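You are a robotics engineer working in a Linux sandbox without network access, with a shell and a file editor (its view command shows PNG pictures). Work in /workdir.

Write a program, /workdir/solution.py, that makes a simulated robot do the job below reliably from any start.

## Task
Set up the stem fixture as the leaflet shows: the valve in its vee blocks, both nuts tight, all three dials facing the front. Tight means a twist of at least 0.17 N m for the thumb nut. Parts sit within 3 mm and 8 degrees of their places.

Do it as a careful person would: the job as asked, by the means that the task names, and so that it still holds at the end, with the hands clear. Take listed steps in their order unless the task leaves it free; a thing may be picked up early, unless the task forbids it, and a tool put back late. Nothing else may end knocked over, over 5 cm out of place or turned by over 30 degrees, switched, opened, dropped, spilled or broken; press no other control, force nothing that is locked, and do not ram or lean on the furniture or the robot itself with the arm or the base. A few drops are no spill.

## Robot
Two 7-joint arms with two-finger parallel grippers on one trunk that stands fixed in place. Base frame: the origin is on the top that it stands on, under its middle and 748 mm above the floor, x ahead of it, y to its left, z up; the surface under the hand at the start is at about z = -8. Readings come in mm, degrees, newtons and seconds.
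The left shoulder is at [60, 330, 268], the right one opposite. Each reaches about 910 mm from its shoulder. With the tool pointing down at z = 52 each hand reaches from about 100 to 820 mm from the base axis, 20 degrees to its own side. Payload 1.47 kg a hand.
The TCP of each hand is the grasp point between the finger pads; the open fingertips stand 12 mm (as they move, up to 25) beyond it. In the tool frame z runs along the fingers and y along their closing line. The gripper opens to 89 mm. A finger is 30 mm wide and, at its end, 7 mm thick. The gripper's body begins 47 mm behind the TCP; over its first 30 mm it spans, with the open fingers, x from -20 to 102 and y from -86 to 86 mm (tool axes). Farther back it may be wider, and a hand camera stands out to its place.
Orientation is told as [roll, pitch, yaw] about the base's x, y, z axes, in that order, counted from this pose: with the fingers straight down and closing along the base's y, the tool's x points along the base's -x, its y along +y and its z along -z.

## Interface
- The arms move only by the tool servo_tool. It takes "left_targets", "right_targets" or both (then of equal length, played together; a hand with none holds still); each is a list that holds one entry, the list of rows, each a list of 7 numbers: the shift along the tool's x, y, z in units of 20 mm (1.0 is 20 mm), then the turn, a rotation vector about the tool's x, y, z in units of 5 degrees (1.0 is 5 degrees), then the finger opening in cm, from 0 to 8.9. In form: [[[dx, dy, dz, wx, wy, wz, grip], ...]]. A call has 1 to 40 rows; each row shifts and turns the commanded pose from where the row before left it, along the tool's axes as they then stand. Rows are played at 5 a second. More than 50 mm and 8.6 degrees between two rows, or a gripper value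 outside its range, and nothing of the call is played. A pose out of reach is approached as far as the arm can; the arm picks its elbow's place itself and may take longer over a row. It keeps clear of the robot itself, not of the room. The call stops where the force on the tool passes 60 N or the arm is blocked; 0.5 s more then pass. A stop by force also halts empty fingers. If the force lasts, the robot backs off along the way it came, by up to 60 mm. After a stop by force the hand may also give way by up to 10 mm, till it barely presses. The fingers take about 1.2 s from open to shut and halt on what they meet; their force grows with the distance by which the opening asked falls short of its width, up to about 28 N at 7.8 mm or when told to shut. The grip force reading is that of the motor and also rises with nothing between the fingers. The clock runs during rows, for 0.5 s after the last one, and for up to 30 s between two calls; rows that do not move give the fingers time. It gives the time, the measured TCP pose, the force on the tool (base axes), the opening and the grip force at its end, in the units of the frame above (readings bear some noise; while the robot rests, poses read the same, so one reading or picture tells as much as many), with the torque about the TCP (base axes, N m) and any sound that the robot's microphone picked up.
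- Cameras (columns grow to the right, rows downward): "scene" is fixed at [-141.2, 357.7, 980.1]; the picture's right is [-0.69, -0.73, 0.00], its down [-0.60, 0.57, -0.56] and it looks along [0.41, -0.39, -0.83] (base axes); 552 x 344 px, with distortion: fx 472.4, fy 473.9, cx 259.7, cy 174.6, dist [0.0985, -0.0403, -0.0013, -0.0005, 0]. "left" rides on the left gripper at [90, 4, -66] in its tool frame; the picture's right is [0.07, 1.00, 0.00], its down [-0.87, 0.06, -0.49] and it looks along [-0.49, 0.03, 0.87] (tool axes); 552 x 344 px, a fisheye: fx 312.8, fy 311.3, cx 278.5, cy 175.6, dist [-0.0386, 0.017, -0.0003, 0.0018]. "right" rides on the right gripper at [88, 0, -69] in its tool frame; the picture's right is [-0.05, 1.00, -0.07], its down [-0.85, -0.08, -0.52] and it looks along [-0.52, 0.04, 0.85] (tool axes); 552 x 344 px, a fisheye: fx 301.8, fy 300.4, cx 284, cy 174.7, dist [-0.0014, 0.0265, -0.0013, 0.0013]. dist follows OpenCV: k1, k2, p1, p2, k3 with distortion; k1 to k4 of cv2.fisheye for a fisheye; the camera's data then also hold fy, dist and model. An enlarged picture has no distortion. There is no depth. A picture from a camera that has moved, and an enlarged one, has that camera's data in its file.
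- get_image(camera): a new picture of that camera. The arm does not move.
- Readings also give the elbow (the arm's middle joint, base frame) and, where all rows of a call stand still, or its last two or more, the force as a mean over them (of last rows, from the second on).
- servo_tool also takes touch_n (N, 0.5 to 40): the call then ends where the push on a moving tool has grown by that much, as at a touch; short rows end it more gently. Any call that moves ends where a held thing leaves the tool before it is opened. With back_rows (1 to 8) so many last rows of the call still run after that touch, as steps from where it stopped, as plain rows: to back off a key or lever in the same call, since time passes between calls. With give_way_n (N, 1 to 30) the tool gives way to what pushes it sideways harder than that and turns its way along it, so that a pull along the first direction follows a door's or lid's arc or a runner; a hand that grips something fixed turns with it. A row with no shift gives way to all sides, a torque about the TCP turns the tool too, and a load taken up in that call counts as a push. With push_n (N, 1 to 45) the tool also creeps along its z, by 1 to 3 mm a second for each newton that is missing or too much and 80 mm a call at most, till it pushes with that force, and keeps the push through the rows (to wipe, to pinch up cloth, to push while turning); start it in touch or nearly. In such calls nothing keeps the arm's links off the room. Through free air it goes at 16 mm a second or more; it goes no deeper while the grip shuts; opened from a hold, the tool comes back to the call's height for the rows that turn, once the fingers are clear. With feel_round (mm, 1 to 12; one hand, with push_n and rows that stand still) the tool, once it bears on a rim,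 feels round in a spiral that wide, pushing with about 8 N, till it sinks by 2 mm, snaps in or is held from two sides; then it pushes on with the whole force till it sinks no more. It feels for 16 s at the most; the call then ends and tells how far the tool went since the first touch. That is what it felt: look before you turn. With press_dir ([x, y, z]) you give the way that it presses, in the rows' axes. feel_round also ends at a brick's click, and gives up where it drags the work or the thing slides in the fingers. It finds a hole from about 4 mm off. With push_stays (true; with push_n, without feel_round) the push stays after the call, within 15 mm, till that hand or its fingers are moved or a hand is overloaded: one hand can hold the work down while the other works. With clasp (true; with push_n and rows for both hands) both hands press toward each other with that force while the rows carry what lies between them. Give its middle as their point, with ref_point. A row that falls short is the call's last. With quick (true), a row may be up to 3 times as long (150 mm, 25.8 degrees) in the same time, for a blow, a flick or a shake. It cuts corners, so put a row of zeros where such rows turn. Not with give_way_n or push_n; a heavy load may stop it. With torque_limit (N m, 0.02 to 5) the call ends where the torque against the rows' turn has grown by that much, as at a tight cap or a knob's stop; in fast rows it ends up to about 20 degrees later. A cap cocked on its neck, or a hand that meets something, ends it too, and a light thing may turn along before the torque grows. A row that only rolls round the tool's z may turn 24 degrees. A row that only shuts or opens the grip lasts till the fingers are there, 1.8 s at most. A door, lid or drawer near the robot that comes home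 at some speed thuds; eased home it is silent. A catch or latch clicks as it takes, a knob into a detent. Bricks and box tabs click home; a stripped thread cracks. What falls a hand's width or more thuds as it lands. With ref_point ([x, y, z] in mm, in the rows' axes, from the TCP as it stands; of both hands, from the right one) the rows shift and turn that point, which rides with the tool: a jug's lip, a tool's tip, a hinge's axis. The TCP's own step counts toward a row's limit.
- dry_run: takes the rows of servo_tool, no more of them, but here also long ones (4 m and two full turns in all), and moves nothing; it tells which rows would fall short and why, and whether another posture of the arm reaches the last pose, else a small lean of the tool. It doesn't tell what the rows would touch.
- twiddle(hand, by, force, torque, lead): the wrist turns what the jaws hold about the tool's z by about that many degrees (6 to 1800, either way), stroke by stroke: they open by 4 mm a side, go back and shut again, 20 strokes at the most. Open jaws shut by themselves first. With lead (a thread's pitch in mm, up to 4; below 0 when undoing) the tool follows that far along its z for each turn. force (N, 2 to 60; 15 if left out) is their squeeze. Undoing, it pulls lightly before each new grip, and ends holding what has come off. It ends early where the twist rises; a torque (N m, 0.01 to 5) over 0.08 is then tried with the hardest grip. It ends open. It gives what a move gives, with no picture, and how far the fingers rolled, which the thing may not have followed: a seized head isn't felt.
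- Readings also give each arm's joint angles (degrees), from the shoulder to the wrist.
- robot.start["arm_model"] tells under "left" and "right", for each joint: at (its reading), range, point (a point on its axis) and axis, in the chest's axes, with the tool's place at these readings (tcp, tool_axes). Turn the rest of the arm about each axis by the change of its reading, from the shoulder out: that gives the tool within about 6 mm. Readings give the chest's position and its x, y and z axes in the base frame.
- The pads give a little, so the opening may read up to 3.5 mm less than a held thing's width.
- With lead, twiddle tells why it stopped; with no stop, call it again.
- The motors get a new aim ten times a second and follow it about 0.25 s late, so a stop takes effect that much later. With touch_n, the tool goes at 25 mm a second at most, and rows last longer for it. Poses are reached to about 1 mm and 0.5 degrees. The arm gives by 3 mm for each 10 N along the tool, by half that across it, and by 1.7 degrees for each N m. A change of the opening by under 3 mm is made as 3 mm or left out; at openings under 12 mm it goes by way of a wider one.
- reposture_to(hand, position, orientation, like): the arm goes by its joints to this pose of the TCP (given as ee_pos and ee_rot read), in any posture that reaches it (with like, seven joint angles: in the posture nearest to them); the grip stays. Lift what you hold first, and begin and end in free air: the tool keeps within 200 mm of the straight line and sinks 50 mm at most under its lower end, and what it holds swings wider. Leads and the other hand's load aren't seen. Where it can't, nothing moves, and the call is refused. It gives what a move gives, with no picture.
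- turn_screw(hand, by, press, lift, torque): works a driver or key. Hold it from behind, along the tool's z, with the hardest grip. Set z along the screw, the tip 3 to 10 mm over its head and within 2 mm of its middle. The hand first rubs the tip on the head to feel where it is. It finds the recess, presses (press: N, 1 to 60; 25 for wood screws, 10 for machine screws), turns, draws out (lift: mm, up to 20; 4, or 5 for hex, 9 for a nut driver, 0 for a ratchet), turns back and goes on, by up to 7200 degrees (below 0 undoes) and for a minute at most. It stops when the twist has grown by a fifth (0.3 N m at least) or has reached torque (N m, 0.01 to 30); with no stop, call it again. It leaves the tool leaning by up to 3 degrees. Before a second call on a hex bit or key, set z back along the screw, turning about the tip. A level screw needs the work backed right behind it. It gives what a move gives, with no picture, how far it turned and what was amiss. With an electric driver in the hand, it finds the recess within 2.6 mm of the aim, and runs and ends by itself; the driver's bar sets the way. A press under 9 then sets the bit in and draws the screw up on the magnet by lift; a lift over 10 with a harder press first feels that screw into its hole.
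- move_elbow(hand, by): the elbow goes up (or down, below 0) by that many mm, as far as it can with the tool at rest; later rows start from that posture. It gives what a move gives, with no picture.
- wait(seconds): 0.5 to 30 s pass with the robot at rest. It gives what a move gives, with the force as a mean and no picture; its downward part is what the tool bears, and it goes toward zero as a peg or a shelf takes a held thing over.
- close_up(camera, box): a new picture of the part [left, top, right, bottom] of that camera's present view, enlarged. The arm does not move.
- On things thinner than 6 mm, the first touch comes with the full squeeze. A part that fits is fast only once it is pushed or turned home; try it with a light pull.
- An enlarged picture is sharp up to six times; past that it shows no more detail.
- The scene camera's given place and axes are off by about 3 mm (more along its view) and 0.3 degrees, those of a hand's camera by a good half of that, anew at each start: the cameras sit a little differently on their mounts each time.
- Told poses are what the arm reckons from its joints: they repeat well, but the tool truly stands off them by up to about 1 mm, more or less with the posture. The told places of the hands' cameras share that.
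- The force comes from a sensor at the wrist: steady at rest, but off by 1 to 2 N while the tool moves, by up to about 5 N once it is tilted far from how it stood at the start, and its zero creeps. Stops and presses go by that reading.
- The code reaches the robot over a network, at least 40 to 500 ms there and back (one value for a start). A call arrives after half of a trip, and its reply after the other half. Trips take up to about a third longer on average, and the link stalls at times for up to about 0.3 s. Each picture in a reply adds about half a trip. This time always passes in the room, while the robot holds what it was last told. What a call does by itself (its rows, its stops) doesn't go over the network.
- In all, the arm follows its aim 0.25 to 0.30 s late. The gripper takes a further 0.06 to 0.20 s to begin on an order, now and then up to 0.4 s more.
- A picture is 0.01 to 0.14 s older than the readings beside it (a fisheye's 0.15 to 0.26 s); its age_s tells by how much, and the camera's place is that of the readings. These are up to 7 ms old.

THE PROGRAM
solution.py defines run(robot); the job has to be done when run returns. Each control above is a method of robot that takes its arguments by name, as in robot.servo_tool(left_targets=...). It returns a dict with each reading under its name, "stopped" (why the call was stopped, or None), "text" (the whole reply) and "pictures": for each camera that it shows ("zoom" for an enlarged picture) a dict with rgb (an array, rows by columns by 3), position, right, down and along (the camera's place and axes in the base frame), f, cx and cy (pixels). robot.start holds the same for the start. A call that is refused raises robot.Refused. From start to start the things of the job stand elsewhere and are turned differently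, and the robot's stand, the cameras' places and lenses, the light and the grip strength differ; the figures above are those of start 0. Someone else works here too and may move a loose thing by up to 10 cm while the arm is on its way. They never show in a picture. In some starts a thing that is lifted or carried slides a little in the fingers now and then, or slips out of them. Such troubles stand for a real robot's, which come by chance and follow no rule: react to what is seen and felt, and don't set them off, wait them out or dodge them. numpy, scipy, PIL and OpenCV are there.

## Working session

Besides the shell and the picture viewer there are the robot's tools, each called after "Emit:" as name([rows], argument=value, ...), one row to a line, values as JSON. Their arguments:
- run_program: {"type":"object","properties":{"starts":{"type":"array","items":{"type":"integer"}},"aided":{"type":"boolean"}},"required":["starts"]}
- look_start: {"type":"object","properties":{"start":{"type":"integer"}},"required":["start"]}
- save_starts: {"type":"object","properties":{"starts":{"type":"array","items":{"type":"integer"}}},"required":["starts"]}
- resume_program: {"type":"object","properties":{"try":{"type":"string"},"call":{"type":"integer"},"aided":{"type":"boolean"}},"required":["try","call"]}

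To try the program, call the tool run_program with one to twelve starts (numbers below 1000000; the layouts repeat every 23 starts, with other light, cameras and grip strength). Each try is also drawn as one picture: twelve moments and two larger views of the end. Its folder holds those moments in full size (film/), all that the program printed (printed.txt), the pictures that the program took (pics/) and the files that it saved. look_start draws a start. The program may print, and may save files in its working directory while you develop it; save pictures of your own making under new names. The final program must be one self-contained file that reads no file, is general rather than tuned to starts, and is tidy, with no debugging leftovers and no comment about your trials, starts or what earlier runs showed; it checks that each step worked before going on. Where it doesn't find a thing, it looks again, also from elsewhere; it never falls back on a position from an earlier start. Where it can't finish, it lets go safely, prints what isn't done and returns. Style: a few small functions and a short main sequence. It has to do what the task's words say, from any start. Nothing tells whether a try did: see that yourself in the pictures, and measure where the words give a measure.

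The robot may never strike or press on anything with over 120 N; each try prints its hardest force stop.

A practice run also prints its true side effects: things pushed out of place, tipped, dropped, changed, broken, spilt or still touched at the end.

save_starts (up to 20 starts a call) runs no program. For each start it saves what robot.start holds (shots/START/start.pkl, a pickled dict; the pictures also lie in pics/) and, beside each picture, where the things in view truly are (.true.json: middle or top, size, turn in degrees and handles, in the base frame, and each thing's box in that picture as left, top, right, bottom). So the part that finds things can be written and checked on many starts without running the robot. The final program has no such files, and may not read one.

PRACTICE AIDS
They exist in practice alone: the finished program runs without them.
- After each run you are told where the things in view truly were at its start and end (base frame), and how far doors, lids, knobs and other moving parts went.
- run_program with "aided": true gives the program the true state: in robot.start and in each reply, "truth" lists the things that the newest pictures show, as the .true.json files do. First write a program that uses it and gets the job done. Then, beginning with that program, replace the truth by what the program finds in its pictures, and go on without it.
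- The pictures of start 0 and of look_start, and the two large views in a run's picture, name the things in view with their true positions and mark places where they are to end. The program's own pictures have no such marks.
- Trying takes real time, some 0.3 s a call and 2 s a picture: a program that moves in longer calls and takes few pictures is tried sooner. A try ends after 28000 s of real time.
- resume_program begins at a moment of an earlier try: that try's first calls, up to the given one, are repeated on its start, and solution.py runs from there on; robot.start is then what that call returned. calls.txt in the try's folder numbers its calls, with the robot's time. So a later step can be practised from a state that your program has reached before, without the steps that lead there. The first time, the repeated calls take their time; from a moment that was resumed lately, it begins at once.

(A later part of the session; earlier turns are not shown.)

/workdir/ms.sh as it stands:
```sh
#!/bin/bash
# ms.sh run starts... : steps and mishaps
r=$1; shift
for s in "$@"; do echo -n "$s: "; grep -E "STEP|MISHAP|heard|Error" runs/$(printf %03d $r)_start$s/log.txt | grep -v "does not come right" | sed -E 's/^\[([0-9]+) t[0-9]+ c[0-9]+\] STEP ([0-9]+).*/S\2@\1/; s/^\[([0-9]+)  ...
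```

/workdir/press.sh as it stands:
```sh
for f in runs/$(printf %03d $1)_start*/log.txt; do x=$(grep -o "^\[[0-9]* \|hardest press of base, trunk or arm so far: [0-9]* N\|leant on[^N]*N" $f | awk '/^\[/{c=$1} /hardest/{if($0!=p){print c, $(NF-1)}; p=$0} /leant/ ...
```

Emit:
run_program(starts=[26,44,57,48,52,53,54,56,58,59,60,61], aided=true)

```text
start 26: the program ran to its end; ended at 2851 s after 1272 calls; force stops 0; side effects: none; picture: runs/026_start26/film.png
truly, at the start (base frame, mm): vee block middle [179.0, 154.0, 15.0], turned -107.0 degrees; end stop middle [194.0, 266.0, 18.0], turned -97.0 degrees; spacer pillar middle [287.0, 404.0, 24.0], turned 50.0 degrees; vee block middle [471.0, 165.0, 15.0], turned -71.0 degrees; end stop middle [454.0, 234.0, 18.0], turned 8.0 degrees; spacer pillar middle [109.0, 55.0, 24.0], turned -9.0 degrees; gauge bridge middle [494.0, 320.0, 5.0], turned -178.0 degrees; setting valve middle [289.0, -276.0, 27.0], turned -178.0 degrees; gauge bush middle [404.0, -270.0, 16.0], turned 96.0 degrees; dial gauge middle [277.0, -136.0, 8.0], turned 138.0 degrees; gauge bush middle [513.0, -285.0, 8.0], turned -6.0 degrees; dial gauge middle [472.0, -96.0, 8.0], turned 57.0 degrees; gauge bush middle [280.0, -444.0, 8.0], turned 86.0 degrees; dial gauge middle [139.0, -289.0, 13.0], turned -82.0 degrees; thumb nut middle [220.0, 298.0, 6.0], turned -81.0 degrees; thumb nut middle [358.0, 426.0, 6.0], turned 152.0 degrees
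truly, at the end (base frame, mm): vee block middle [312.0, -12.0, 34.0], turned -92.0 degrees; end stop middle [311.0, -37.0, 37.0], turned -162.0 degrees; spacer pillar middle [310.0, -74.0, 43.0], turned -26.0 degrees; vee block middle [315.0, 74.0, 34.0], turned -92.0 degrees; end stop middle [316.0, 109.0, 37.0], turned -52.0 degrees; spacer pillar middle [317.0, 135.0, 43.0], turned 33.0 degrees; gauge bridge middle [313.0, 31.0, 73.0], turned 88.0 degrees; setting valve middle [314.0, 36.0, 46.0], turned -2.0 degrees; gauge bush middle [312.0, -12.0, 78.0], turned -122.0 degrees; dial gauge middle [315.0, 73.0, 92.0], turned -92.0 degrees; gauge bush middle [313.0, 31.0, 78.0], turned 57.0 degrees; dial gauge middle [313.0, 31.0, 92.0], turned -92.0 degrees; gauge bush middle [315.0, 73.0, 78.0], turned 176.0 degrees; dial gauge middle [311.0, -12.0, 92.0], turned -92.0 degrees; thumb nut middle [310.0, -74.0, 86.0], turned -174.0 degrees; thumb nut middle [317.0, 135.0, 86.0], turned 85.0 degrees
cpu 708 wall 3592 pics 218 MB 300

start 44: the program ran to its end; ended at 1536 s after 730 calls; force stops 0; side effects: none; picture: runs/026_start44/film.png
truly, at the start (base frame, mm): vee block middle [266.0, 134.0, 11.0], turned -141.0 degrees; end stop middle [409.0, 69.0, 14.0], turned 42.0 degrees; spacer pillar middle [364.0, 182.0, 21.0], turned 101.0 degrees; vee block middle [452.0, -31.0, 11.0], turned -148.0 degrees; end stop middle [190.0, -80.0, 14.0], turned -53.0 degrees; spacer pillar middle [316.0, 64.0, 21.0], turned 169.0 degrees; gauge bridge middle [615.0, 149.0, 1.0], turned 127.0 degrees; setting valve middle [250.0, -444.0, 23.0], turned -111.0 degrees; gauge bush middle [421.0, -155.0, 5.0], turned -140.0 degrees; dial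 gauge middle [297.0, -62.0, 23.0], turned -131.0 degrees; gauge bush middle [224.0, -170.0, 5.0], turned -44.0 degrees; dial gauge middle [310.0, -409.0, 13.0], turned 138.0 degrees; gauge bush middle [308.0, -249.0, 5.0], turned -7.0 degrees; dial gauge middle [436.0, -598.0, 4.0], turned -60.0 degrees; thumb nut middle [413.0, 210.0, 2.0], turned -60.0 degrees; thumb nut middle [410.0, 311.0, 2.0], turned 68.0 degrees
truly, at the end (base frame, mm): vee block middle [322.0, -148.0, 31.0], turned -93.0 degrees; end stop middle [322.0, -173.0, 34.0], turned 84.0 degrees; spacer pillar middle [330.0, 3.0, 40.0], turned 54.0 degrees; vee block middle [327.0, -60.0, 31.0], turned -93.0 degrees; end stop middle [329.0, -22.0, 33.0], turned -13.0 degrees; spacer pillar middle [319.0, -211.0, 40.0], turned 165.0 degrees; gauge bridge middle [325.0, -103.0, 71.0], turned 87.0 degrees; setting valve middle [325.0, -97.0, 43.0], turned -3.0 degrees; gauge bush middle [326.0, -103.0, 77.0], turned -129.0 degrees; dial gauge middle [323.0, -147.0, 91.0], turned -92.0 degrees; gauge bush middle [328.0, -59.0, 76.0], turned 14.0 degrees; dial gauge middle [326.0, -103.0, 91.0], turned -92.0 degrees; gauge bush middle [324.0, -147.0, 76.0], turned 49.0 degrees; dial gauge middle [328.0, -59.0, 91.0], turned -93.0 degrees; thumb nut middle [320.0, -211.0, 84.0], turned 29.0 degrees; thumb nut middle [330.0, 4.0, 84.0], turned 159.0 degrees
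cpu 140 wall 2072 pics 117 MB 284

start 57: the program ran to its end; ended at 2040 s after 931 calls; force stops 0; side effects: none; picture: runs/026_start57/film.png
truly, at the start (base frame, mm): vee block middle [485.0, -132.0, 13.0], turned -24.0 degrees; end stop middle [243.0, -145.0, 16.0], turned 146.0 degrees; spacer pillar middle [476.0, 58.0, 22.0], turned -149.0 degrees; vee block middle [350.0, -47.0, 13.0], turned 5.0 degrees; end stop middle [357.0, -103.0, 16.0], turned -13.0 degrees; spacer pillar middle [570.0, 30.0, 22.0], turned 145.0 degrees; gauge bridge middle [289.0, 150.0, 3.0], turned -17.0 degrees; setting valve middle [885.0, -76.0, 24.0], turned -17.0 degrees; gauge bush middle [711.0, 40.0, 6.0], turned -160.0 degrees; dial gauge middle [611.0, -133.0, 6.0], turned -125.0 degrees; gauge bush middle [870.0, -208.0, 6.0], turned -74.0 degrees; dial gauge middle [901.0, 154.0, 6.0], turned 102.0 degrees; gauge bush middle [696.0, -148.0, 6.0], turned -3.0 degrees; dial gauge middle [671.0, 50.0, 6.0], turned -164.0 degrees; thumb nut middle [293.0, 41.0, 4.0], turned -145.0 degrees; thumb nut middle [219.0, -47.0, 4.0], turned 7.0 degrees
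truly, at the end (base frame, mm): vee block middle [536.0, -34.0, 31.0], turned -4.0 degrees; end stop middle [500.0, -32.0, 34.0], turned 103.0 degrees; spacer pillar middle [475.0, -30.0, 40.0], turned 163.0 degrees; vee block middle [621.0, -40.0, 31.0], turned -4.0 degrees; end stop middle [645.0, -41.0, 34.0], turned -56.0 degrees; spacer pillar middle [682.0, -44.0, 40.0], turned 113.0 degrees; gauge bridge middle [578.0, -37.0, 70.0], turned -4.0 degrees; setting valve middle [572.0, -37.0, 43.0], turned -94.0 degrees; gauge bush middle [536.0, -33.0, 75.0], turned -145.0 degrees; dial gauge middle [536.0, -34.0, 89.0], turned -4.0 degrees; gauge bush middle [621.0, -40.0, 75.0], turned -64.0 degrees; dial gauge middle [622.0, -40.0, 90.0], turned -4.0 degrees; gauge bush middle [579.0, -37.0, 75.0], turned -12.0 degrees; dial gauge middle [578.0, -37.0, 89.0], turned -4.0 degrees; thumb nut middle [475.0, -30.0, 83.0], turned -159.0 degrees; thumb nut middle [682.0, -44.0, 83.0], turned -48.0 degrees
cpu 219 wall 2600 pics 145 MB 281

start 48: the program ran to its end; ended at 1728 s after 738 calls; force stops 0; side effects: none; picture: runs/026_start48/film.png
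truly, at the start (base frame, mm): vee block middle [265.0, 102.0, 15.0], turned -81.0 degrees; end stop middle [443.0, -39.0, 17.0], turned 149.0 degrees; spacer pillar middle [353.0, 192.0, 24.0], turned -114.0 degrees; vee block middle [390.0, -44.0, 15.0], turned -34.0 degrees; end stop middle [162.0, 152.0, 17.0], turned 76.0 degrees; spacer pillar middle [133.0, 95.0, 24.0], turned -84.0 degrees; gauge bridge middle [482.0, 352.0, 4.0], turned 124.0 degrees; setting valve middle [233.0, -424.0, 27.0], turned -112.0 degrees; gauge bush middle [473.0, 13.0, 8.0], turned 29.0 degrees; dial gauge middle [410.0, -128.0, 7.0], turned -106.0 degrees; gauge bush middle [466.0, -435.0, 8.0], turned -170.0 degrees; dial gauge middle [440.0, -300.0, 7.0], turned 153.0 degrees; gauge bush middle [339.0, -322.0, 16.0], turned -98.0 degrees; dial gauge middle [375.0, -282.0, 7.0], turned -89.0 degrees; thumb nut middle [234.0, 194.0, 5.0], turned -94.0 degrees; thumb nut middle [454.0, 140.0, 5.0], turned 59.0 degrees
truly, at the end (base frame, mm): vee block middle [313.0, -61.0, 34.0], turned -91.0 degrees; end stop middle [313.0, -23.0, 37.0], turned -169.0 degrees; spacer pillar middle [313.0, 4.0, 44.0], turned -174.0 degrees; vee block middle [312.0, -152.0, 34.0], turned 89.0 degrees; end stop middle [312.0, -177.0, 37.0], turned 46.0 degrees; spacer pillar middle [312.0, -217.0, 44.0], turned -39.0 degrees; gauge bridge middle [313.0, -106.0, 76.0], turned 89.0 degrees; setting valve middle [312.0, -100.0, 47.0], turned -1.0 degrees; gauge bush middle [314.0, -61.0, 81.0], turned 72.0 degrees; dial gauge middle [313.0, -106.0, 96.0], turned -91.0 degrees; gauge bush middle [313.0, -106.0, 81.0], turned -101.0 degrees; dial gauge middle [313.0, -61.0, 96.0], turned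 -90.0 degrees; gauge bush middle [312.0, -151.0, 81.0], turned -64.0 degrees; dial gauge middle [312.0, -152.0, 96.0], turned -91.0 degrees; thumb nut middle [311.0, -216.0, 89.0], turned 17.0 degrees; thumb nut middle [313.0, 4.0, 89.0], turned 152.0 degrees
cpu 169 wall 2286 pics 126 MB 280

start 52: the program ran to its end; ended at 2527 s after 1215 calls; force stops 0; side effects: none; picture: runs/026_start52/film.png
truly, at the start (base frame, mm): vee block middle [248.0, 142.0, 7.0], turned -85.0 degrees; end stop middle [238.0, 41.0, 10.0], turned 57.0 degrees; spacer pillar middle [200.0, 350.0, 16.0], turned -78.0 degrees; vee block middle [244.0, 179.0, 7.0], turned -79.0 degrees; end stop middle [246.0, -109.0, 10.0], turned -165.0 degrees; spacer pillar middle [364.0, 283.0, 16.0], turned -31.0 degrees; gauge bridge middle [408.0, 56.0, -3.0], turned 81.0 degrees; setting valve middle [305.0, -340.0, 19.0], turned -110.0 degrees; gauge bush middle [345.0, -345.0, 8.0], turned -30.0 degrees; dial gauge middle [388.0, -101.0, 0.0], turned 32.0 degrees; gauge bush middle [234.0, -218.0, 1.0], turned -26.0 degrees; dial gauge middle [382.0, -506.0, 0.0], turned -54.0 degrees; gauge bush middle [502.0, -213.0, 1.0], turned -102.0 degrees; dial gauge middle [479.0, -73.0, 0.0], turned 110.0 degrees; thumb nut middle [208.0, 295.0, -2.0], turned -36.0 degrees; thumb nut middle [316.0, 273.0, -2.0], turned 167.0 degrees
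truly, at the end (base frame, mm): vee block middle [297.0, 2.0, 26.0], turned 94.0 degrees; end stop middle [304.0, -107.0, 29.0], turned 75.0 degrees; spacer pillar middle [307.0, -144.0, 35.0], turned -131.0 degrees; vee block middle [303.0, -83.0, 26.0], turned -86.0 degrees; end stop middle [295.0, 37.0, 29.0], turned 107.0 degrees; spacer pillar middle [293.0, 62.0, 35.0], turned -161.0 degrees; gauge bridge middle [299.0, -41.0, 65.0], turned 94.0 degrees; setting valve middle [300.0, -35.0, 38.0], turned -84.0 degrees; gauge bush middle [345.0, -345.0, 8.0], turned -30.0 degrees; dial gauge middle [388.0, -101.0, 0.0], turned 32.0 degrees; gauge bush middle [300.0, -41.0, 70.0], turned 13.0 degrees; dial gauge middle [382.0, -506.0, 0.0], turned -54.0 degrees; gauge bush middle [297.0, 2.0, 69.0], turned 145.0 degrees; dial gauge middle [479.0, -73.0, 0.0], turned 110.0 degrees; thumb nut middle [306.0, -144.0, 77.0], turned 47.0 degrees; thumb nut middle [293.0, 63.0, 77.0], turned -129.0 degrees
CUT too many mishaps
cpu 358 wall 3017 pics 303 MB 304

start 53: the program ran to its end; ended at 3005 s after 1604 calls; force stops 0; side effects: none; picture: runs/026_start53/film.png
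truly, at the start (base frame, mm): vee block middle [439.0, -100.0, 13.0], turned 24.0 degrees; end stop middle [383.0, 7.0, 16.0], turned -77.0 degrees; spacer pillar middle [202.0, 275.0, 22.0], turned -4.0 degrees; vee block middle [327.0, 3.0, 13.0], turned -126.0 degrees; end stop middle [246.0, 138.0, 16.0], turned -145.0 degrees; spacer pillar middle [215.0, -105.0, 22.0], turned 170.0 degrees; gauge bridge middle [444.0, 263.0, 2.0], turned -72.0 degrees; setting valve middle [263.0, -490.0, 25.0], turned -116.0 degrees; gauge bush middle [235.0, -585.0, 14.0], turned 157.0 degrees; dial gauge middle [161.0, -472.0, 10.0], turned -137.0 degrees; gauge bush middle [296.0, -572.0, 14.0], turned 144.0 degrees; dial gauge middle [491.0, -453.0, 6.0], turned -48.0 degrees; gauge bush middle [415.0, -670.0, 6.0], turned -147.0 degrees; dial gauge middle [338.0, -285.0, 25.0], turned -23.0 degrees; thumb nut middle [367.0, 87.0, 3.0], turned -88.0 degrees; thumb nut middle [340.0, 170.0, 3.0], turned -72.0 degrees
truly, at the end (base frame, mm): vee block middle [300.0, -236.0, 32.0], turned -91.0 degrees; end stop middle [302.0, -107.0, 35.0], turned -45.0 degrees; spacer pillar middle [300.0, -302.0, 42.0], turned 70.0 degrees; vee block middle [301.0, -145.0, 32.0], turned -91.0 degrees; end stop middle [300.0, -263.0, 35.0], turned -166.0 degrees; spacer pillar middle [302.0, -80.0, 42.0], turned 155.0 degrees; gauge bridge middle [301.0, -190.0, 74.0], turned -90.0 degrees; setting valve middle [301.0, -184.0, 45.0], turned -90.0 degrees; gauge bush middle [301.0, -190.0, 80.0], turned -114.0 degrees; dial gauge middle [301.0, -188.0, 96.0], turned -35.0 degrees; gauge bush middle [301.0, -145.0, 79.0], turned -97.0 degrees; dial gauge middle [300.0, -235.0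, 94.0], turned -90.0 degrees; gauge bush middle [301.0, -236.0, 79.0], turned -32.0 degrees; dial gauge middle [301.0, -144.0, 94.0], turned -92.0 degrees; thumb nut middle [302.0, -80.0, 87.0], turned 131.0 degrees; thumb nut middle [300.0, -302.0, 87.0], turned 101.0 degrees
CUT time
cpu 502 wall 3685 pics 397 MB 200

start 54: the program ran to its end; ended at 1672 s after 724 calls; force stops 0; side effects: none; picture: runs/026_start54/film.png
truly, at the start (base frame, mm): vee block middle [217.0, -47.0, 11.0], turned -96.0 degrees; end stop middle [209.0, 223.0, 14.0], turned -177.0 degrees; spacer pillar middle [226.0, 322.0, 20.0], turned 92.0 degrees; vee block middle [194.0, 16.0, 11.0], turned -125.0 degrees; end stop middle [447.0, -180.0, 14.0], turned 50.0 degrees; spacer pillar middle [510.0, 163.0, 20.0], turned 46.0 degrees; gauge bridge middle [476.0, 51.0, 1.0], turned 175.0 degrees; setting valve middle [194.0, -473.0, 23.0], turned -112.0 degrees; gauge bush middle [464.0, -502.0, 4.0], turned -5.0 degrees; dial gauge middle [233.0, -337.0, 5.0], turned 22.0 degrees; dial gauge middle [390.0, -267.0, 4.0], turned -80.0 degrees; gauge bush middle [390.0, -230.0, 4.0], turned 171.0 degrees; dial gauge middle [290.0, -533.0, 12.0], turned -154.0 degrees; thumb nut middle [169.0, 152.0, 2.0], turned -104.0 degrees; thumb nut middle [299.0, 185.0, 2.0], turned -102.0 degrees; leaflet middle [581.0, -243.0, 125.0], turned -92.0 degrees
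truly, at the end (base frame, mm): vee block middle [279.0, -210.0, 30.0], turned 85.0 degrees; end stop middle [277.0, -235.0, 33.0], turned 148.0 degrees; spacer pillar middle [274.0, -273.0, 40.0], turned 145.0 degrees; vee block middle [287.0, -121.0, 30.0], turned -95.0 degrees; end stop middle [291.0, -85.0, 33.0], turned 85.0 degrees; spacer pillar middle [294.0, -58.0, 40.0], turned -26.0 degrees; gauge bridge middle [282.0, -165.0, 71.0], turned -95.0 degrees; setting valve middle [283.0, -160.0, 43.0], turned -5.0 degrees; gauge bush middle [283.0, -165.0, 76.0], turned 39.0 degrees; dial gauge middle [283.0, -165.0, 91.0], turned -95.0 degrees; gauge bush middle [279.0, -209.0, 76.0], turned 24.0 degrees; dial gauge middle [287.0, -121.0, 91.0], turned -96.0 degrees; gauge bush middle [287.0, -121.0, 76.0], turned 161.0 degrees; dial gauge middle [278.0, -209.0, 91.0], turned -95.0 degrees; thumb nut middle [273.0, -273.0, 84.0], turned -64.0 degrees; thumb nut middle [293.0, -58.0, 84.0], turned 178.0 degrees
cpu 145 wall 2317 pics 119 MB 282

start 56: the program ran to its end; ended at 1437 s after 666 calls; force stops 0; side effects: none; picture: runs/026_start56/film.png
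truly, at the start (base frame, mm): vee block middle [178.0, 4.0, 10.0], turned -114.0 degrees; end stop middle [447.0, -23.0, 13.0], turned -15.0 degrees; spacer pillar middle [229.0, 231.0, 19.0], turned 136.0 degrees; vee block middle [282.0, 145.0, 10.0], turned -51.0 degrees; end stop middle [44.0, 141.0, 13.0], turned 142.0 degrees; spacer pillar middle [461.0, 77.0, 19.0], turned -63.0 degrees; gauge bridge middle [432.0, 265.0, -1.0], turned -102.0 degrees; setting valve middle [211.0, -477.0, 22.0], turned -116.0 degrees; gauge bush middle [206.0, -164.0, 3.0], turned 171.0 degrees; dial gauge middle [379.0, -504.0, 49.0], turned -80.0 degrees; gauge bush middle [455.0, -488.0, 3.0], turned 111.0 degrees; dial gauge middle [333.0, -131.0, 22.0], turned -93.0 degrees; gauge bush middle [381.0, -213.0, 3.0], turned -102.0 degrees; dial gauge middle [521.0, -496.0, 7.0], turned 156.0 degrees; thumb nut middle [264.0, 180.0, 1.0], turned -29.0 degrees; thumb nut middle [303.0, 198.0, 1.0], turned -57.0 degrees
truly, at the end (base frame, mm): vee block middle [293.0, -75.0, 29.0], turned -89.0 degrees; end stop middle [293.0, -38.0, 32.0], turned -40.0 degrees; spacer pillar middle [296.0, -227.0, 38.0], turned 122.0 degrees; vee block middle [295.0, -163.0, 29.0], turned -89.0 degrees; end stop middle [295.0, -188.0, 32.0], turned 144.0 degrees; spacer pillar middle [293.0, -12.0, 38.0], turned -47.0 degrees; gauge bridge middle [295.0, -118.0, 70.0], turned 91.0 degrees; setting valve middle [294.0, -113.0, 42.0], turned 1.0 degrees; gauge bush middle [295.0, -162.0, 75.0], turned -114.0 degrees; dial gauge middle [295.0, -118.0, 90.0], turned -89.0 degrees; gauge bush middle [294.0, -74.0, 75.0], turned -158.0 degrees; dial gauge middle [295.0, -162.0, 90.0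], turned -89.0 degrees; gauge bush middle [295.0, -118.0, 75.0], turned -70.0 degrees; dial gauge middle [294.0, -74.0, 90.0], turned -88.0 degrees; thumb nut middle [296.0, -226.0, 83.0], turned 65.0 degrees; thumb nut middle [292.0, -11.0, 83.0], turned -40.0 degrees
cpu 136 wall 2022 pics 111 MB 289

start 58: the program ran to its end; ended at 1630 s after 795 calls; force stops 0; side effects: none; picture: runs/026_start58/film.png
truly, at the start (base frame, mm): vee block middle [208.0, -44.0, 9.0], turned -102.0 degrees; end stop middle [218.0, 53.0, 12.0], turned 5.0 degrees; spacer pillar middle [641.0, -56.0, 18.0], turned 154.0 degrees; vee block middle [357.0, 0.0, 9.0], turned -77.0 degrees; end stop middle [480.0, -271.0, 12.0], turned -139.0 degrees; spacer pillar middle [347.0, -86.0, 18.0], turned -7.0 degrees; gauge bridge middle [446.0, 99.0, -1.0], turned -79.0 degrees; setting valve middle [125.0, -553.0, 21.0], turned -97.0 degrees; gauge bush middle [387.0, -481.0, 3.0], turned 148.0 degrees; dial gauge middle [365.0, -189.0, 21.0], turned -151.0 degrees; gauge bush middle [383.0, -297.0, 3.0], turned 101.0 degrees; dial gauge middle [192.0, -439.0, 4.0], turned 172.0 degrees; gauge bush middle [345.0, -730.0, 3.0], turned -134.0 degrees; dial gauge middle [215.0, -495.0, 23.0], turned -40.0 degrees; thumb nut middle [317.0, 157.0, 1.0], turned -121.0 degrees; thumb nut middle [374.0, 80.0, 1.0], turned -84.0 degrees
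truly, at the end (base frame, mm): vee block middle [315.0, -181.0, 28.0], turned -95.0 degrees; end stop middle [318.0, -145.0, 31.0], turned 14.0 degrees; spacer pillar middle [302.0, -328.0, 37.0], turned -44.0 degrees; vee block middle [307.0, -266.0, 28.0], turned -95.0 degrees; end stop middle [305.0, -291.0, 31.0], turned -14.0 degrees; spacer pillar middle [321.0, -120.0, 37.0], turned -41.0 degrees; gauge bridge middle [311.0, -223.0, 68.0], turned -95.0 degrees; setting valve middle [311.0, -219.0, 40.0], turned -5.0 degrees; gauge bush middle [311.0, -223.0, 72.0], turned -157.0 degrees; dial gauge middle [315.0, -181.0, 87.0], turned -95.0 degrees; gauge bush middle [315.0, -180.0, 72.0], turned 161.0 degrees; dial gauge middle [311.0, -223.0, 87.0], turned -95.0 degrees; gauge bush middle [307.0, -266.0, 72.0], turned 0.0 degrees; dial gauge middle [307.0, -266.0, 87.0], turned -95.0 degrees; thumb nut middle [302.0, -328.0, 80.0], turned 164.0 degrees; thumb nut middle [320.0, -120.0, 80.0], turned -103.0 degrees
cpu 193 wall 2291 pics 138 MB 270

start 59: the program ran to its end; ended at 1777 s after 848 calls; force stops 0; side effects: none; picture: runs/026_start59/film.png
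truly, at the start (base frame, mm): vee block middle [229.0, 361.0, 9.0], turned -83.0 degrees; end stop middle [440.0, 205.0, 12.0], turned -1.0 degrees; spacer pillar middle [592.0, 421.0, 19.0], turned -82.0 degrees; vee block middle [404.0, 368.0, 9.0], turned -129.0 degrees; end stop middle [538.0, 465.0, 12.0], turned -129.0 degrees; spacer pillar middle [473.0, 283.0, 19.0], turned -36.0 degrees; gauge bridge middle [102.0, 507.0, -1.0], turned 92.0 degrees; setting valve middle [283.0, -95.0, 21.0], turned -152.0 degrees; gauge bush middle [468.0, 169.0, 3.0], turned 43.0 degrees; dial gauge middle [195.0, -108.0, 3.0], turned 74.0 degrees; gauge bush middle [187.0, 188.0, 3.0], turned 58.0 degrees; dial gauge middle [467.0, 76.0, 2.0], turned -92.0 degrees; gauge bush middle [418.0, -84.0, 10.0], turned 40.0 degrees; dial gauge middle [311.0, -217.0, 10.0], turned 105.0 degrees; thumb nut middle [427.0, 483.0, 0.0], turned -105.0 degrees; thumb nut middle [319.0, 552.0, 0.0], turned -120.0 degrees
truly, at the end (base frame, mm): vee block middle [310.0, 161.0, 28.0], turned 86.0 degrees; end stop middle [320.0, 284.0, 31.0], turned -46.0 degrees; spacer pillar middle [305.0, 99.0, 37.0], turned 127.0 degrees; vee block middle [316.0, 248.0, 28.0], turned 86.0 degrees; end stop middle [308.0, 136.0, 31.0], turned 130.0 degrees; spacer pillar middle [322.0, 311.0, 37.0], turned 59.0 degrees; gauge bridge middle [313.0, 204.0, 68.0], turned -94.0 degrees; setting valve middle [314.0, 211.0, 40.0], turned -95.0 degrees; gauge bush middle [314.0, 204.0, 73.0], turned 36.0 degrees; dial gauge middle [313.0, 204.0, 88.0], turned -94.0 degrees; gauge bush middle [311.0, 161.0, 73.0], turned 36.0 degrees; dial gauge middle [316.0, 248.0, 88.0], turned -94.0 degrees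; gauge bush middle [317.0, 248.0, 73.0], turned 19.0 degrees; dial gauge middle [310.0, 161.0, 88.0], turned -95.0 degrees; thumb nut middle [305.0, 99.0, 81.0], turned -144.0 degrees; thumb nut middle [322.0, 310.0, 81.0], turned -170.0 degrees
cpu 182 wall 2391 pics 143 MB 286

start 60: the program ran to its end; ended at 1516 s after 692 calls; force stops 0; side effects: none; picture: runs/026_start60/film.png
truly, at the start (base frame, mm): vee block middle [308.0, 537.0, 13.0], turned -77.0 degrees; end stop middle [383.0, 244.0, 15.0], turned -75.0 degrees; spacer pillar middle [266.0, 393.0, 22.0], turned -95.0 degrees; vee block middle [374.0, 447.0, 13.0], turned -47.0 degrees; end stop middle [150.0, 485.0, 15.0], turned -63.0 degrees; spacer pillar middle [160.0, 293.0, 22.0], turned 129.0 degrees; gauge bridge middle [474.0, 695.0, 2.0], turned 89.0 degrees; setting valve middle [190.0, -94.0, 24.0], turned -107.0 degrees; gauge bush middle [454.0, 169.0, 6.0], turned 29.0 degrees; dial gauge middle [363.0, 86.0, 5.0], turned -134.0 degrees; gauge bush middle [408.0, 59.0, 6.0], turned 86.0 degrees; dial gauge middle [224.0, 146.0, 5.0], turned 69.0 degrees; gauge bush middle [484.0, 108.0, 6.0], turned 153.0 degrees; dial gauge middle [498.0, -76.0, 5.0], turned 78.0 degrees; thumb nut middle [262.0, 490.0, 4.0], turned -71.0 degrees; thumb nut middle [354.0, 573.0, 4.0], turned -43.0 degrees
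truly, at the end (base frame, mm): vee block middle [312.0, 200.0, 31.0], turned 93.0 degrees; end stop middle [306.0, 323.0, 34.0], turned -161.0 degrees; spacer pillar middle [304.0, 350.0, 41.0], turned -61.0 degrees; vee block middle [307.0, 287.0, 31.0], turned -87.0 degrees; end stop middle [313.0, 175.0, 34.0], turned 149.0 degrees; spacer pillar middle [315.0, 137.0, 41.0], turned 84.0 degrees; gauge bridge middle [310.0, 244.0, 71.0], turned -87.0 degrees; setting valve middle [309.0, 249.0, 44.0], turned -2.0 degrees; gauge bush middle [310.0, 243.0, 77.0], turned 23.0 degrees; dial gauge middle [308.0, 287.0, 91.0], turned -87.0 degrees; gauge bush middle [313.0, 200.0, 76.0], turned 65.0 degrees; dial gauge middle [312.0, 200.0, 91.0], turned -87.0 degrees; gauge bush middle [309.0, 287.0, 76.0], turned 107.0 degrees; dial gauge middle [310.0, 243.0, 91.0], turned -87.0 degrees; thumb nut middle [304.0, 349.0, 84.0], turned 104.0 degrees; thumb nut middle [315.0, 138.0, 84.0], turned 82.0 degrees
cpu 141 wall 2154 pics 117 MB 287

start 61: the program ran to its end; ended at 1699 s after 883 calls; force stops 0; side effects: the hand isn't clear of sf gauge1; picture: runs/026_start61/film.png
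truly, at the start (base frame, mm): vee block middle [240.0, 297.0, 6.0], turned -73.0 degrees; end stop middle [429.0, 211.0, 9.0], turned 13.0 degrees; spacer pillar middle [357.0, 176.0, 15.0], turned 70.0 degrees; vee block middle [304.0, 327.0, 6.0], turned -100.0 degrees; end stop middle [433.0, 325.0, 9.0], turned -150.0 degrees; spacer pillar middle [464.0, 34.0, 15.0], turned -150.0 degrees; gauge bridge middle [418.0, 402.0, -4.0], turned 176.0 degrees; setting valve middle [268.0, -167.0, 17.0], turned -103.0 degrees; gauge bush middle [477.0, -297.0, -1.0], turned 111.0 degrees; dial gauge middle [172.0, 112.0, 3.0], turned -93.0 degrees; gauge bush middle [223.0, 233.0, -1.0], turned 12.0 degrees; dial gauge middle [229.0, -48.0, -1.0], turned -94.0 degrees; gauge bush middle [366.0, -290.0, -1.0], turned -98.0 degrees; dial gauge middle [429.0, 66.0, -1.0], turned 177.0 degrees; thumb nut middle [166.0, 488.0, -3.0], turned -112.0 degrees; thumb nut middle [301.0, 466.0, -3.0], turned 106.0 degrees
truly, at the end (base frame, mm): vee block middle [287.0, 98.0, 25.0], turned 88.0 degrees; end stop middle [291.0, 219.0, 27.0], turned -59.0 degrees; spacer pillar middle [293.0, 244.0, 33.0], turned -22.0 degrees; vee block middle [291.0, 183.0, 25.0], turned 88.0 degrees; end stop middle [287.0, 73.0, 27.0], turned 163.0 degrees; spacer pillar middle [286.0, 37.0, 33.0], turned 150.0 degrees; gauge bridge middle [289.0, 141.0, 64.0], turned 88.0 degrees; setting valve middle [289.0, 147.0, 36.0], turned 91.0 degrees; gauge bush middle [291.0, 184.0, 68.0], turned -176.0 degrees; dial gauge middle [172.0, 112.0, 3.0], turned -93.0 degrees; gauge bush middle [287.0, 98.0, 68.0], turned 113.0 degrees; dial gauge middle [228.0, -47.0, -1.0], turned -92.0 degrees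; gauge bush middle [289.0, 142.0, 68.0], turned -43.0 degrees; dial gauge middle [429.0, 66.0, -1.0], turned 177.0 degrees; thumb nut middle [286.0, 37.0, 76.0], turned -74.0 degrees; thumb nut middle [292.0, 245.0, 76.0], turned -156.0 degrees
CUT too many mishaps
cpu 199 wall 2211 pics 139 MB 396
```

```bash
cd /workdir && ./ms.sh 26 52 53 61 26 44 57 48 54 56 58 59 60 | cut -c1-200; ./press.sh 26
```

```text
52: S0@168 S1@191 S2@214 S3@236 S4@258 S5@291 S6@316 S7@341 S8@363 S9@402 S10@443 [449 bush is not where it was] [460 bush is not where it was] [471 bush is not where it was] [482 bush is not where it
53: S0@132 S1@186 S2@209 S3@232 S4@255 S5@287 S6@310 S7@338 [368 bridge does not sit at its place] S8@400 S9@438 S10@477 S11@500 S12@522 S13@549 S14@609 S15@669 [746 dial does not go home] S13@820 [82
61: S0@120 S1@145 [158 stopped in row 5 (left hand): the held thing lef] [189 fingers did not get hold of the vee block] [257 stopped in row 4 (left hand): the held thing lef] [284 stopped in row 29 (
26: S0@158 S1@181 [187 vee block is not where it was] S2@214 S3@236 S4@259 S5@291 S6@313 S7@337 S8@359 S9@397 S10@438 S11@461 S12@483 S13@506 S14@541 S15@665 [1044 dial cannot be gripped] [1097 dial c
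44: S0@122 S1@177 S2@200 S3@224 S4@247 S5@279 S6@304 S7@331 S8@355 S9@394 S10@435 S11@458 S12@481 S13@504 S14@561 S15@619 S13@711 S14@719 
57: S0@166 S1@188 S2@224 S3@246 S4@270 S5@304 S6@326 S7@355 S8@392 S9@434 S10@488 S11@515 S12@548 S13@607 S14@684 S15@767 S13@919 S14@924 
48: S0@133 S1@158 S2@181 S3@203 S4@228 S5@261 S6@286 S7@310 S8@333 S9@372 S10@414 S11@437 S12@460 S13@483 S14@566 S15@624 S13@720 S14@728 
54: S0@177 S1@200 S2@245 S3@268 S4@294 S5@324 S6@350 S7@374 S8@399 S9@440 S10@481 S11@504 S12@527 S13@551 S14@591 S15@648 S13@708 S14@713 
56: S0@126 S1@182 S2@204 S3@227 S4@253 S5@287 S6@311 S7@338 S8@361 S9@400 S10@442 S11@465 S12@488 S13@511 S14@550 S15@589 S13@648 S14@656 
58: S0@142 [186 vee block is not where it was] S1@214 S2@237 S3@260 S4@282 S5@313 S6@335 S7@358 S8@380 S9@418 S10@456 S11@479 S12@502 S13@524 S14@582 S15@667 S13@776 S14@784 
59: S0@151 S1@175 S2@198 S3@221 [234 stopped in row 4 (left hand): the held thing lef] S4@271 S5@302 S6@327 S7@352 S8@375 S9@415 [428 stopped in row 7 (left hand): the held thing lef] [448 fingers did
60: S0@148 S1@172 S2@194 S3@216 S4@238 S5@268 S6@292 S7@317 S8@339 S9@377 S10@416 S11@440 S12@463 S13@486 S14@557 S15@617 S13@673 S14@681 
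```

```bash
cd /workdir && ./ms.sh 26 52 53 61 59 26; grep -n 'bush' runs/026_start52/log.txt | grep -v plan_move | cut -c1-190 | head -70
```

```text
52: S0@168 S1@191 S2@214 S3@236 S4@258 S5@291 S6@316 S7@341 S8@363 S9@402 S10@443 [449 bush is not where it was] [460 bush is not where it was] [471 bush is not where it was] [482 bush is not where it was] [497 bush is not where it was] [512 bush is not where it was] S11@643 S12@722 [854 no bush is to be found] [974 no bush is to be found] [1092 no bush is to be found] [1215 no bush is to be found] 
53: S0@132 S1@186 S2@209 S3@232 S4@255 S5@287 S6@310 S7@338 [368 bridge does not sit at its place] S8@400 S9@438 S10@477 S11@500 S12@522 S13@549 S14@609 S15@669 [746 dial does not go home] S13@820 [829 dial does not sit at its place] [1231 no dial is to be found] [1424 no dial is to be found] 
61: S0@120 S1@145 [158 stopped in row 5 (left hand): the held thing lef] [189 fingers did not get hold of the vee block] [257 stopped in row 4 (left hand): the held thing lef] [284 stopped in row 29 (left hand): the held thing le] [290 vee block is not where it was] [338 stopped in row 3 (left hand): the held thing lef] [353 vee block has moved] S2@509 [524 stopped in row 5 (left hand): the held thing lef] [543 stopped in row 9 (left hand): the held thing lef] S3@572 S4@602 S5@635 S6@659 S7@681 S8@703 S9@743 S10@783 S11@809 S12@832 S13@858 [883 stopped in row 3 (left hand): the held thing lef] 
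59: S0@151 S1@175 S2@198 S3@221 [234 stopped in row 4 (left hand): the held thing lef] S4@271 S5@302 S6@327 S7@352 S8@375 S9@415 [428 stopped in row 7 (left hand): the held thing lef] [448 fingers did not get hold of the nut] [454 nut is not where it was] S10@501 S11@523 S12@546 S13@569 S14@631 S15@741 S13@830 S14@838 
26: S0@158 S1@181 [187 vee block is not where it was] S2@214 S3@236 S4@259 S5@291 S6@313 S7@337 S8@359 S9@397 S10@438 S11@461 S12@483 S13@506 S14@541 S15@665 [1044 dial cannot be gripped] [1097 dial cannot be gripped] S13@1253 S14@1261 
83:[78 t121 c10]     small bush True [0.68 (233.6 -218.9 1.6|x-1 z0/28)]
86:[79 t121 c10]     small bush True [0.33 (497.8 -210.1 1.5|x0 z0/160)]
87:[79 t121 c11]     small bush False [0.41 (502.1 -213.9 1.5|x-179 z180/47)]
117:[92 t149 c26]     small bush True [0.34 (501.6 -213.3 1.6|x-0 z0/-34)]
118:[92 t149 c27]     small bush False [0.34 (501.6 -213.5 1.6|x180 z180/169)]
126:[98 t157 c30]     small bush True [0.77 (344.4 -345.0 9.0|x2 z0/-56)]
177:[138 t239 c42]     small bush False [0.38 (502.4 -214.1 1.5|x-179 z180/21)]
184:[143 t251 c46]     small bush True [0.32 (501.7 -213.7 1.5|x-1 z0/-44)]
185:[143 t251 c47]     small bush False [0.33 (502.0 -214.0 1.5|x180 z180/145)]
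194:[152 t268 c49]     small bush True [0.36 (501.5 -219.2 1.5|x-0 z0/43)]
195:[152 t268 c50]     small bush False [0.53 (501.6 -213.3 1.6|x-180 z180/-107)]
499:[341 t631 c70] free_spot [ bush(233.6 -218.9 0.8|x-1 z0/28)] -> [380.  200.   -8.6] cpu 0.1
646:[443 t1125 c82] STEP 10 bush 0.0
656:[449 t1131 c83] MISHAP the bush is not where it was
661:[454 t1137 c84]     small bush True [0.77 (344.4 -345.6 8.2|x2 z0/-7)]
672:[460 t1144 c85]     small bush True [0.30 (344.7 -345.6 8.2|x3 z0/5)]
673:[460 t1144 c86] MISHAP the bush is not where it was
678:[465 t1150 c86]     small bush True [0.79 (344.2 -345.8 8.2|x2 z0/-11)]
689:[471 t1157 c88] MISHAP the bush is not where it was
694:[476 t1163 c88]     small bush True [0.78 (344.3 -345.8 8.2|x1 z0/-5)]
695:[476 t1163 c89]     small bush False [0.44 (341.1 -345.5 8.2|x-178 z180/-7)]
706:[482 t1172 c91]     small bush True [0.34 (344.7 -345.6 8.2|x3 z0/6)]
707:[482 t1172 c91] MISHAP the bush is not where it was
712:[487 t1177 c92]     small bush True [0.79 (344.4 -345.7 8.2|x2 z0/-4)]
713:[487 t1177 c92]     small bush False [0.31 (343.3 -345.7 8.2|x-180 z180/2)]
718:[491 t1184 c93]     small bush True [0.83 (344.6 -345.3 8.2|x2 z0/-0)]
729:[497 t1191 c96]     small bush True [0.30 (344.5 -345.4 8.2|x3 z0/3)]
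730:[497 t1191 c96] MISHAP the bush is not where it was
735:[502 t1197 c97]     small bush True [0.78 (344.4 -345.5 8.2|x1 z0/-6)]
736:[502 t1197 c97]     small bush False [0.31 (343.3 -345.5 8.2|x-179 z180/31)]
741:[506 t1204 c99]     small bush True [0.84 (344.7 -345.6 8.2|x2 z0/2)]
742:[506 t1204 c99]     small bush False [0.30 (343.7 -345.5 8.2|x180 z180/-3)]
753:[512 t1212 c102] MISHAP the bush is not where it was
758:[517 t1217 c102]     small bush True [0.79 (344.3 -345.8 8.2|x1 z0/-5)]
759:[517 t1217 c103]     small bush False [0.32 (343.3 -345.8 8.2|x-179 z180/33)]
764:[521 t1224 c104]     small bush True [0.82 (344.5 -345.7 8.2|x2 z0/1)]
765:[521 t1224 c105]     small bush False [0.30 (343.5 -345.8 8.2|x180 z180/-3)]
811:[571 t1304 c116]     small bush True [0.75 (344.4 -345.7 8.2|x2 z0/77)]
812:[571 t1304 c116]     small bush False [0.32 (344.1 -346.7 8.2|x-180 z180/70)]
869:[626 t1406 c140] confirm [ bush(233.6 -218.9 0.8|x-3 z0/-41) [v134]] -> None cpu 0.1
880:[635 t1421 c141] in_hand [ [2.30 bush(300.8 -40.9 96.4|x34 z0/174) right 20.16 (238.5 -217.7 28.7|x14 z180/88) (303.2 -37.3 96.8|x49 z180/147)] v135 (-5.6 -0.2 28.1|x15 z180/-90)] -> [(-
885:[638 t1431 c141] work_home [[2.30 bush(300.8 -40.9 96.4|x34 z0/174) right 20.16 (238.5 -217.7 28.7|x14 z180/88) (303.2 -37.3 96.8|x49 z180/147)] (-5.6 0.1 28.3|x15 z180/-118) (303.1 -37.
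892:[643 t1438 c141] check_seat [ bush(299.9 -41.1 68.9|x34 z0/-33)] -> None cpu 0.1
893:[643 t1438 c141] STEP 11 bush -43.0
896:[643 t1438 c141] free_spot [ bush(501.6 -213.3 0.8|x-180 z180/-107)] -> [380.  200.   -8.6] cpu 0.1
900:[643 t1438 c144] free_spot [ bush(501.6 -213.3 0.8|x-180 z180/-107)] -> [380.  200.   -8.6] cpu 0.1
906:[649 t1449 c147]     small bush False [0.39 (502.9 -214.3 0.8|x-180 z180/-73)]
907:[649 t1449 c147] confirm [ bush(502.9 -214.3 0.8|x-180 z180/-79) [v137]] -> None cpu 0.4
937:[659 t1467 c147] in_hand [ [26.50 bush(380.4 199.5 21.7|x-149 z90/121) right 12.55 (498.1 -196.2 23.9|x105 z157/-75) (391.5 180.0 20.4|x120 z112/120)] v138 (-8.9 -0.7 28.3|x-76 z23/-0)] 
946:[666 t1478 c148]     small bush False [0.60 (378.9 200.3 -1.9|x71 z88/120)]
947:[666 t1478 c148] confirm [ bush(378.9 200.3 -1.9|x-150 z88/120) [v139]] -> None cpu 0.5
950:[666 t1478 c149] free_spot [ bush(378.9 200.3 -1.9|x-150 z88/120)] -> [300.  200.   -8.6] cpu 0.1
960:[674 t1501 c158]     small bush False [0.56 (379.8 200.6 -0.3|x177 z88/121)]
961:[674 t1501 c158]     small bush False [0.54 (378.0 198.4 -3.7|x-151 z90/119)]
962:[674 t1501 c158] confirm [ bush(379.5 199.8 1.6|x-151 z92/120) [v140 v141]] -> None cpu 1.0
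963:[674 t1501 c158] free_spot [ bush(379.5 199.8 1.6|x-151 z92/120)] -> [320.  200.   -8.6] cpu 0.1
972:[683 t1527 c168]     small bush False [0.54 (378.5 198.0 -3.0|x-42 z96/122)]
973:[683 t1527 c168]     small bush False [0.57 (378.9 200.7 -4.2|x145 z90/120)]
974:[683 t1527 c168] confirm [ bush(379.5 199.8 1.6|x-151 z92/120) [v140 v141 v142]] -> None cpu 1.3
1003:[692 t1545 c169] in_hand [ [6.56 bush(317.9 200.4 22.4|x-105 z3/-27) left 20.16 (367.6 219.1 22.1|x-64 z118/-59) (338.3 189.4 22.9|x-30 z150/150)] v143 (-7.3 -0.2 28.8|x77 z150/180)] ->
1012:[699 t1556 c169] confirm [ bush(319.7 200.5 0.7|x-106 z0/-113) [v144]] -> None cpu 0.1
1020:[705 t1561 c169] confirm [ bush(319.9 200.2 0.7|x-109 z0/-50) [v145]] -> None cpu 0.1
1031:[714 t1576 c170] in_hand [ [1.17 bush(297.2 1.8 96.1|x-146 z0/-30) left 20.16 (319.9 200.2 28.6|x-31 z180/137) (297.1 1.3 96.8|x-71 z180/147)] v146 (0.5 -0.0 27.4|x75 z180/-108)] -> [(0
1036:[717 t1586 c170] work_home [[1.17 bush(297.2 1.8 96.1|x-146 z0/-30) left 20.16 (319.9 200.2 28.6|x-31 z180/137) (297.1 1.3 96.8|x-71 z180/147)] (0.3 -0.0 27.4|x75 z180/-59) (295.9 2.3 9
1043:[722 t1593 c170] check_seat [ bush(297.1 1.3 68.9|x-146 z0/-33)] -> None cpu 0.1
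1044:[722 t1593 c170] STEP 12 bush 43.0
1062:[740 t1620 c176]     small bush True [0.79 (344.3 -345.5 8.2|x1 z0/-58)]
1063:[740 t1620 c176]     small bush False [0.45 (342.4 -342.1 8.2|x-180 z180/-42)]
1068:[744 t1627 c178]     small bush True [0.80 (344.6 -345.8 8.2|x2 z0/47)]
1069:[744 t1627 c178]     small bush False [0.47 (342.2 -347.7 8.2|x-179 z180/-94)]
```

```bash
cd /workdir && sed -n 646,674p runs/026_start52/log.txt | cut -c1-250; cat dv.py; python3 dv.py 26 52 330 45 c449,c454,c460,c649,c152,c79
```

```text
[443 t1125 c82] STEP 10 bush 0.0
[443 t1125 c83] plan_move [ bush(233.6 -218.9 0.8|x-1 z0/28) <(24, 4, 4)> <(24,)>] -> [2.30 bush(233.6 -218.9 0.8|x-1 z0/28) right 20.16 (238.4 -217.6 28.7|x14 z180/-152) (303.2 -37.3 96.8|x49 z180/147)] cpu 0.6
[443 t1125 c83] plan_move [ bush(344.4 -345.0 8.2|x2 z0/-56) <(24, 4, 4)> <(24,)>] -> [1.13 bush(344.4 -345.0 8.2|x2 z0/-56) right 20.16 (344.4 -345.0 36.1|x2 z180/124) (299.9 -41.1 96.8|x49 z180/147)] cpu 0.1
[443 t1125 c83] plan_move [ bush(501.6 -213.3 0.8|x-180 z180/-107) <(24, 4, 4)> <(24,)>] -> [inf None None 0.00 None None] cpu 0.1
[443 t1125 c83] plan_move [ bush(344.4 -345.0 8.2|x2 z0/-56) <(24, 4, 4)> <(24,)>] -> [1.13 bush(344.4 -345.0 8.2|x2 z0/-56) right 20.16 (344.4 -345.0 36.1|x2 z180/124) (299.9 -41.1 96.8|x49 z180/147)] cpu 0.1
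[443 t1125 c83] plan_move [ bush(344.4 -345.0 8.2|x2 z0/-56) <(24, 4, 4)> <(24,)>] -> [1.13 bush(344.4 -345.0 8.2|x2 z0/-56) right 20.16 (344.4 -345.0 36.1|x2 z180/124) (299.9 -41.1 96.8|x49 z180/147)] cpu 0.1
[447 t1130 c83]   . r 10  [ 344.7 -345.3   86.6] [   0    0 -178] F [-0.4 -0.4 -0.4] w 88.4 J [ -3 -21   0 164   0  37  -5] 
[447 t1130 c83]     err [ 0.3 -0.3  0.5]
[449 t1131 c83]   pic 83 right [ 344.4 -345.     8.2] 39 f 1193
[449 t1131 c83] track [ (344.4 -345.0 8.2|x2 z0/-56) [v83] [8 8 0.30 0.01 0.01 8] 10 False] -> [0.26 (344.7 -345.8 8.2|x4 z0/-10)] cpu 0.1
[449 t1131 c83] MISHAP the bush is not where it was
[451 t1135 c84]   . r 11  [ 375.5 -348.8  339.5] [   0    4 -180] F [-0.3 -0.6 -0.7] w 88.4 J [ -4 -35   0 131   0  80  -4] 
[451 t1135 c84]     err [-0.6  0.4 -0.1]
[453 t1137 c84]   pic 84 right [ 344.4 -345.    -1.2] 240 f 425
[454 t1137 c84]   pic 85 right [ 342.7 -347.8    9.4] 72 f 1542
[454 t1137 c84]     small bush True [0.77 (344.4 -345.6 8.2|x2 z0/-7)]
[454 t1137 c84] note_small [ v85 [ 342.7 -347.8    9.4] 0.50] -> 0.69 cpu 0.1
[454 t1137 c85] plan_move [ bush(233.6 -218.9 0.8|x-1 z0/28) <(24, 4, 4)> <(24,)>] -> [2.30 bush(233.6 -218.9 0.8|x-1 z0/28) right 20.16 (238.4 -217.6 28.7|x14 z180/-152) (303.2 -37.3 96.8|x49 z180/147)] cpu 0.6
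[454 t1137 c85] plan_move [ bush(501.6 -213.3 0.8|x-180 z180/-107) <(24, 4, 4)> <(24,)>] -> [inf None None 0.00 None None] cpu 0.1
[454 t1137 c85] plan_move [ bush(344.4 -345.6 8.2|x2 z0/-7) <(24, 4, 4)> <(24,)>] -> [1.13 bush(344.4 -345.6 8.2|x2 z0/-7) right 20.16 (344.4 -345.6 36.1|x2 z180/173) (299.9 -41.1 96.8|x49 z180/147)] cpu 0.1
[454 t1137 c85] plan_move [ bush(344.4 -345.6 8.2|x2 z0/-7) <(24, 4, 4)> <(24,)>] -> [1.13 bush(344.4 -345.6 8.2|x2 z0/-7) right 20.16 (344.4 -345.6 36.1|x2 z180/173) (299.9 -41.1 96.8|x49 z180/147)] cpu 0.1
[454 t1137 c85] plan_move [ bush(344.4 -345.6 8.2|x2 z0/-7) <(24, 4, 4)> <(24,)>] -> [1.13 bush(344.4 -345.6 8.2|x2 z0/-7) right 20.16 (344.4 -345.6 36.1|x2 z180/173) (299.9 -41.1 96.8|x49 z180/147)] cpu 0.1
[458 t1143 c85]   . r 11  [ 343.8 -346.1   85.9] [   0    0 -178] F [-0.1 -0.7 -0.4] w 88.4 J [ -3 -22   0 165   0  37  -4] 
[458 t1143 c85]     err [-0.6 -0.5 -0.2]
[460 t1144 c85]   pic 86 right [ 344.4 -345.6    8.2] 39 f 1184
[460 t1144 c85] track [ (344.4 -345.6 8.2|x2 z0/-7) [v86] [8 8 0.30 0.01 0.01 8] 10 False] -> [0.30 (344.7 -345.6 8.2|x3 z0/2)] cpu 0.1
[460 t1144 c85]     small bush True [0.30 (344.7 -345.6 8.2|x3 z0/5)]
[460 t1144 c86] MISHAP the bush is not where it was
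[462 t1149 c86]   . r 11  [ 376.2 -350.5  339. ] [  0   4 180] F [-0.4 -0.3 -0.4] w 88.4 J [ -3 -35   0 131   0  80  -4] 
# dv.py run start size radius n,n,cCALL... : views with the believed pose (taken from the next view's state) of the thing nearest the aim
exec(open('/workdir/dev/util.py').read())
ms=metas(rundir(sys.argv[1],sys.argv[2])); ims=[]; size=int(sys.argv[3])
for n in sys.argv[5].split(','):
    m=ms[int(n)] if n[0]!='c' else at_call(ms,int(n[1:])); v=load(m); nx=ms[min(m['n']+1,len(ms)-1)]
    th=min([t for t in things_of(nx)+things_of(m) if t.name in COUNTS],key=lambda t:round(norm(t.middle-m['point'])/15))
    ims.append(overlay(v.crop(m['point'],float(sys.argv[4]),size),[(th.shape,th.pose)] if norm(th.middle-m['point'])<25 and not os.environ.get('NO') else [],gain=(110,143,115),text=str(m['n'])))
    print(m['n'],[(t['name'][-5:],t['centre'],t['tilt'],t['yaw']) for t in sorted(m['truth'] or [],key=lambda t:norm(t['centre']-m['point']))[:1]])
mont('pics/v.png',ims,min(len(ims),1400//size),1)
83 [(' bush', [345.0, -345.0, 8.0], 0, -30.0)]
85 [(' bush', [345.0, -345.0, 8.0], 0, -30.0)]
86 [(' bush', [345.0, -345.0, 8.0], 0, -30.0)]
137 [(' bush', [502.0, -213.0, 1.0], 180, -102.0)]
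48 [(' bush', [502.0, -213.0, 1.0], 180, -102.0)]
16 [(' bush', [502.0, -213.0, 1.0], 180, -102.0)]
```

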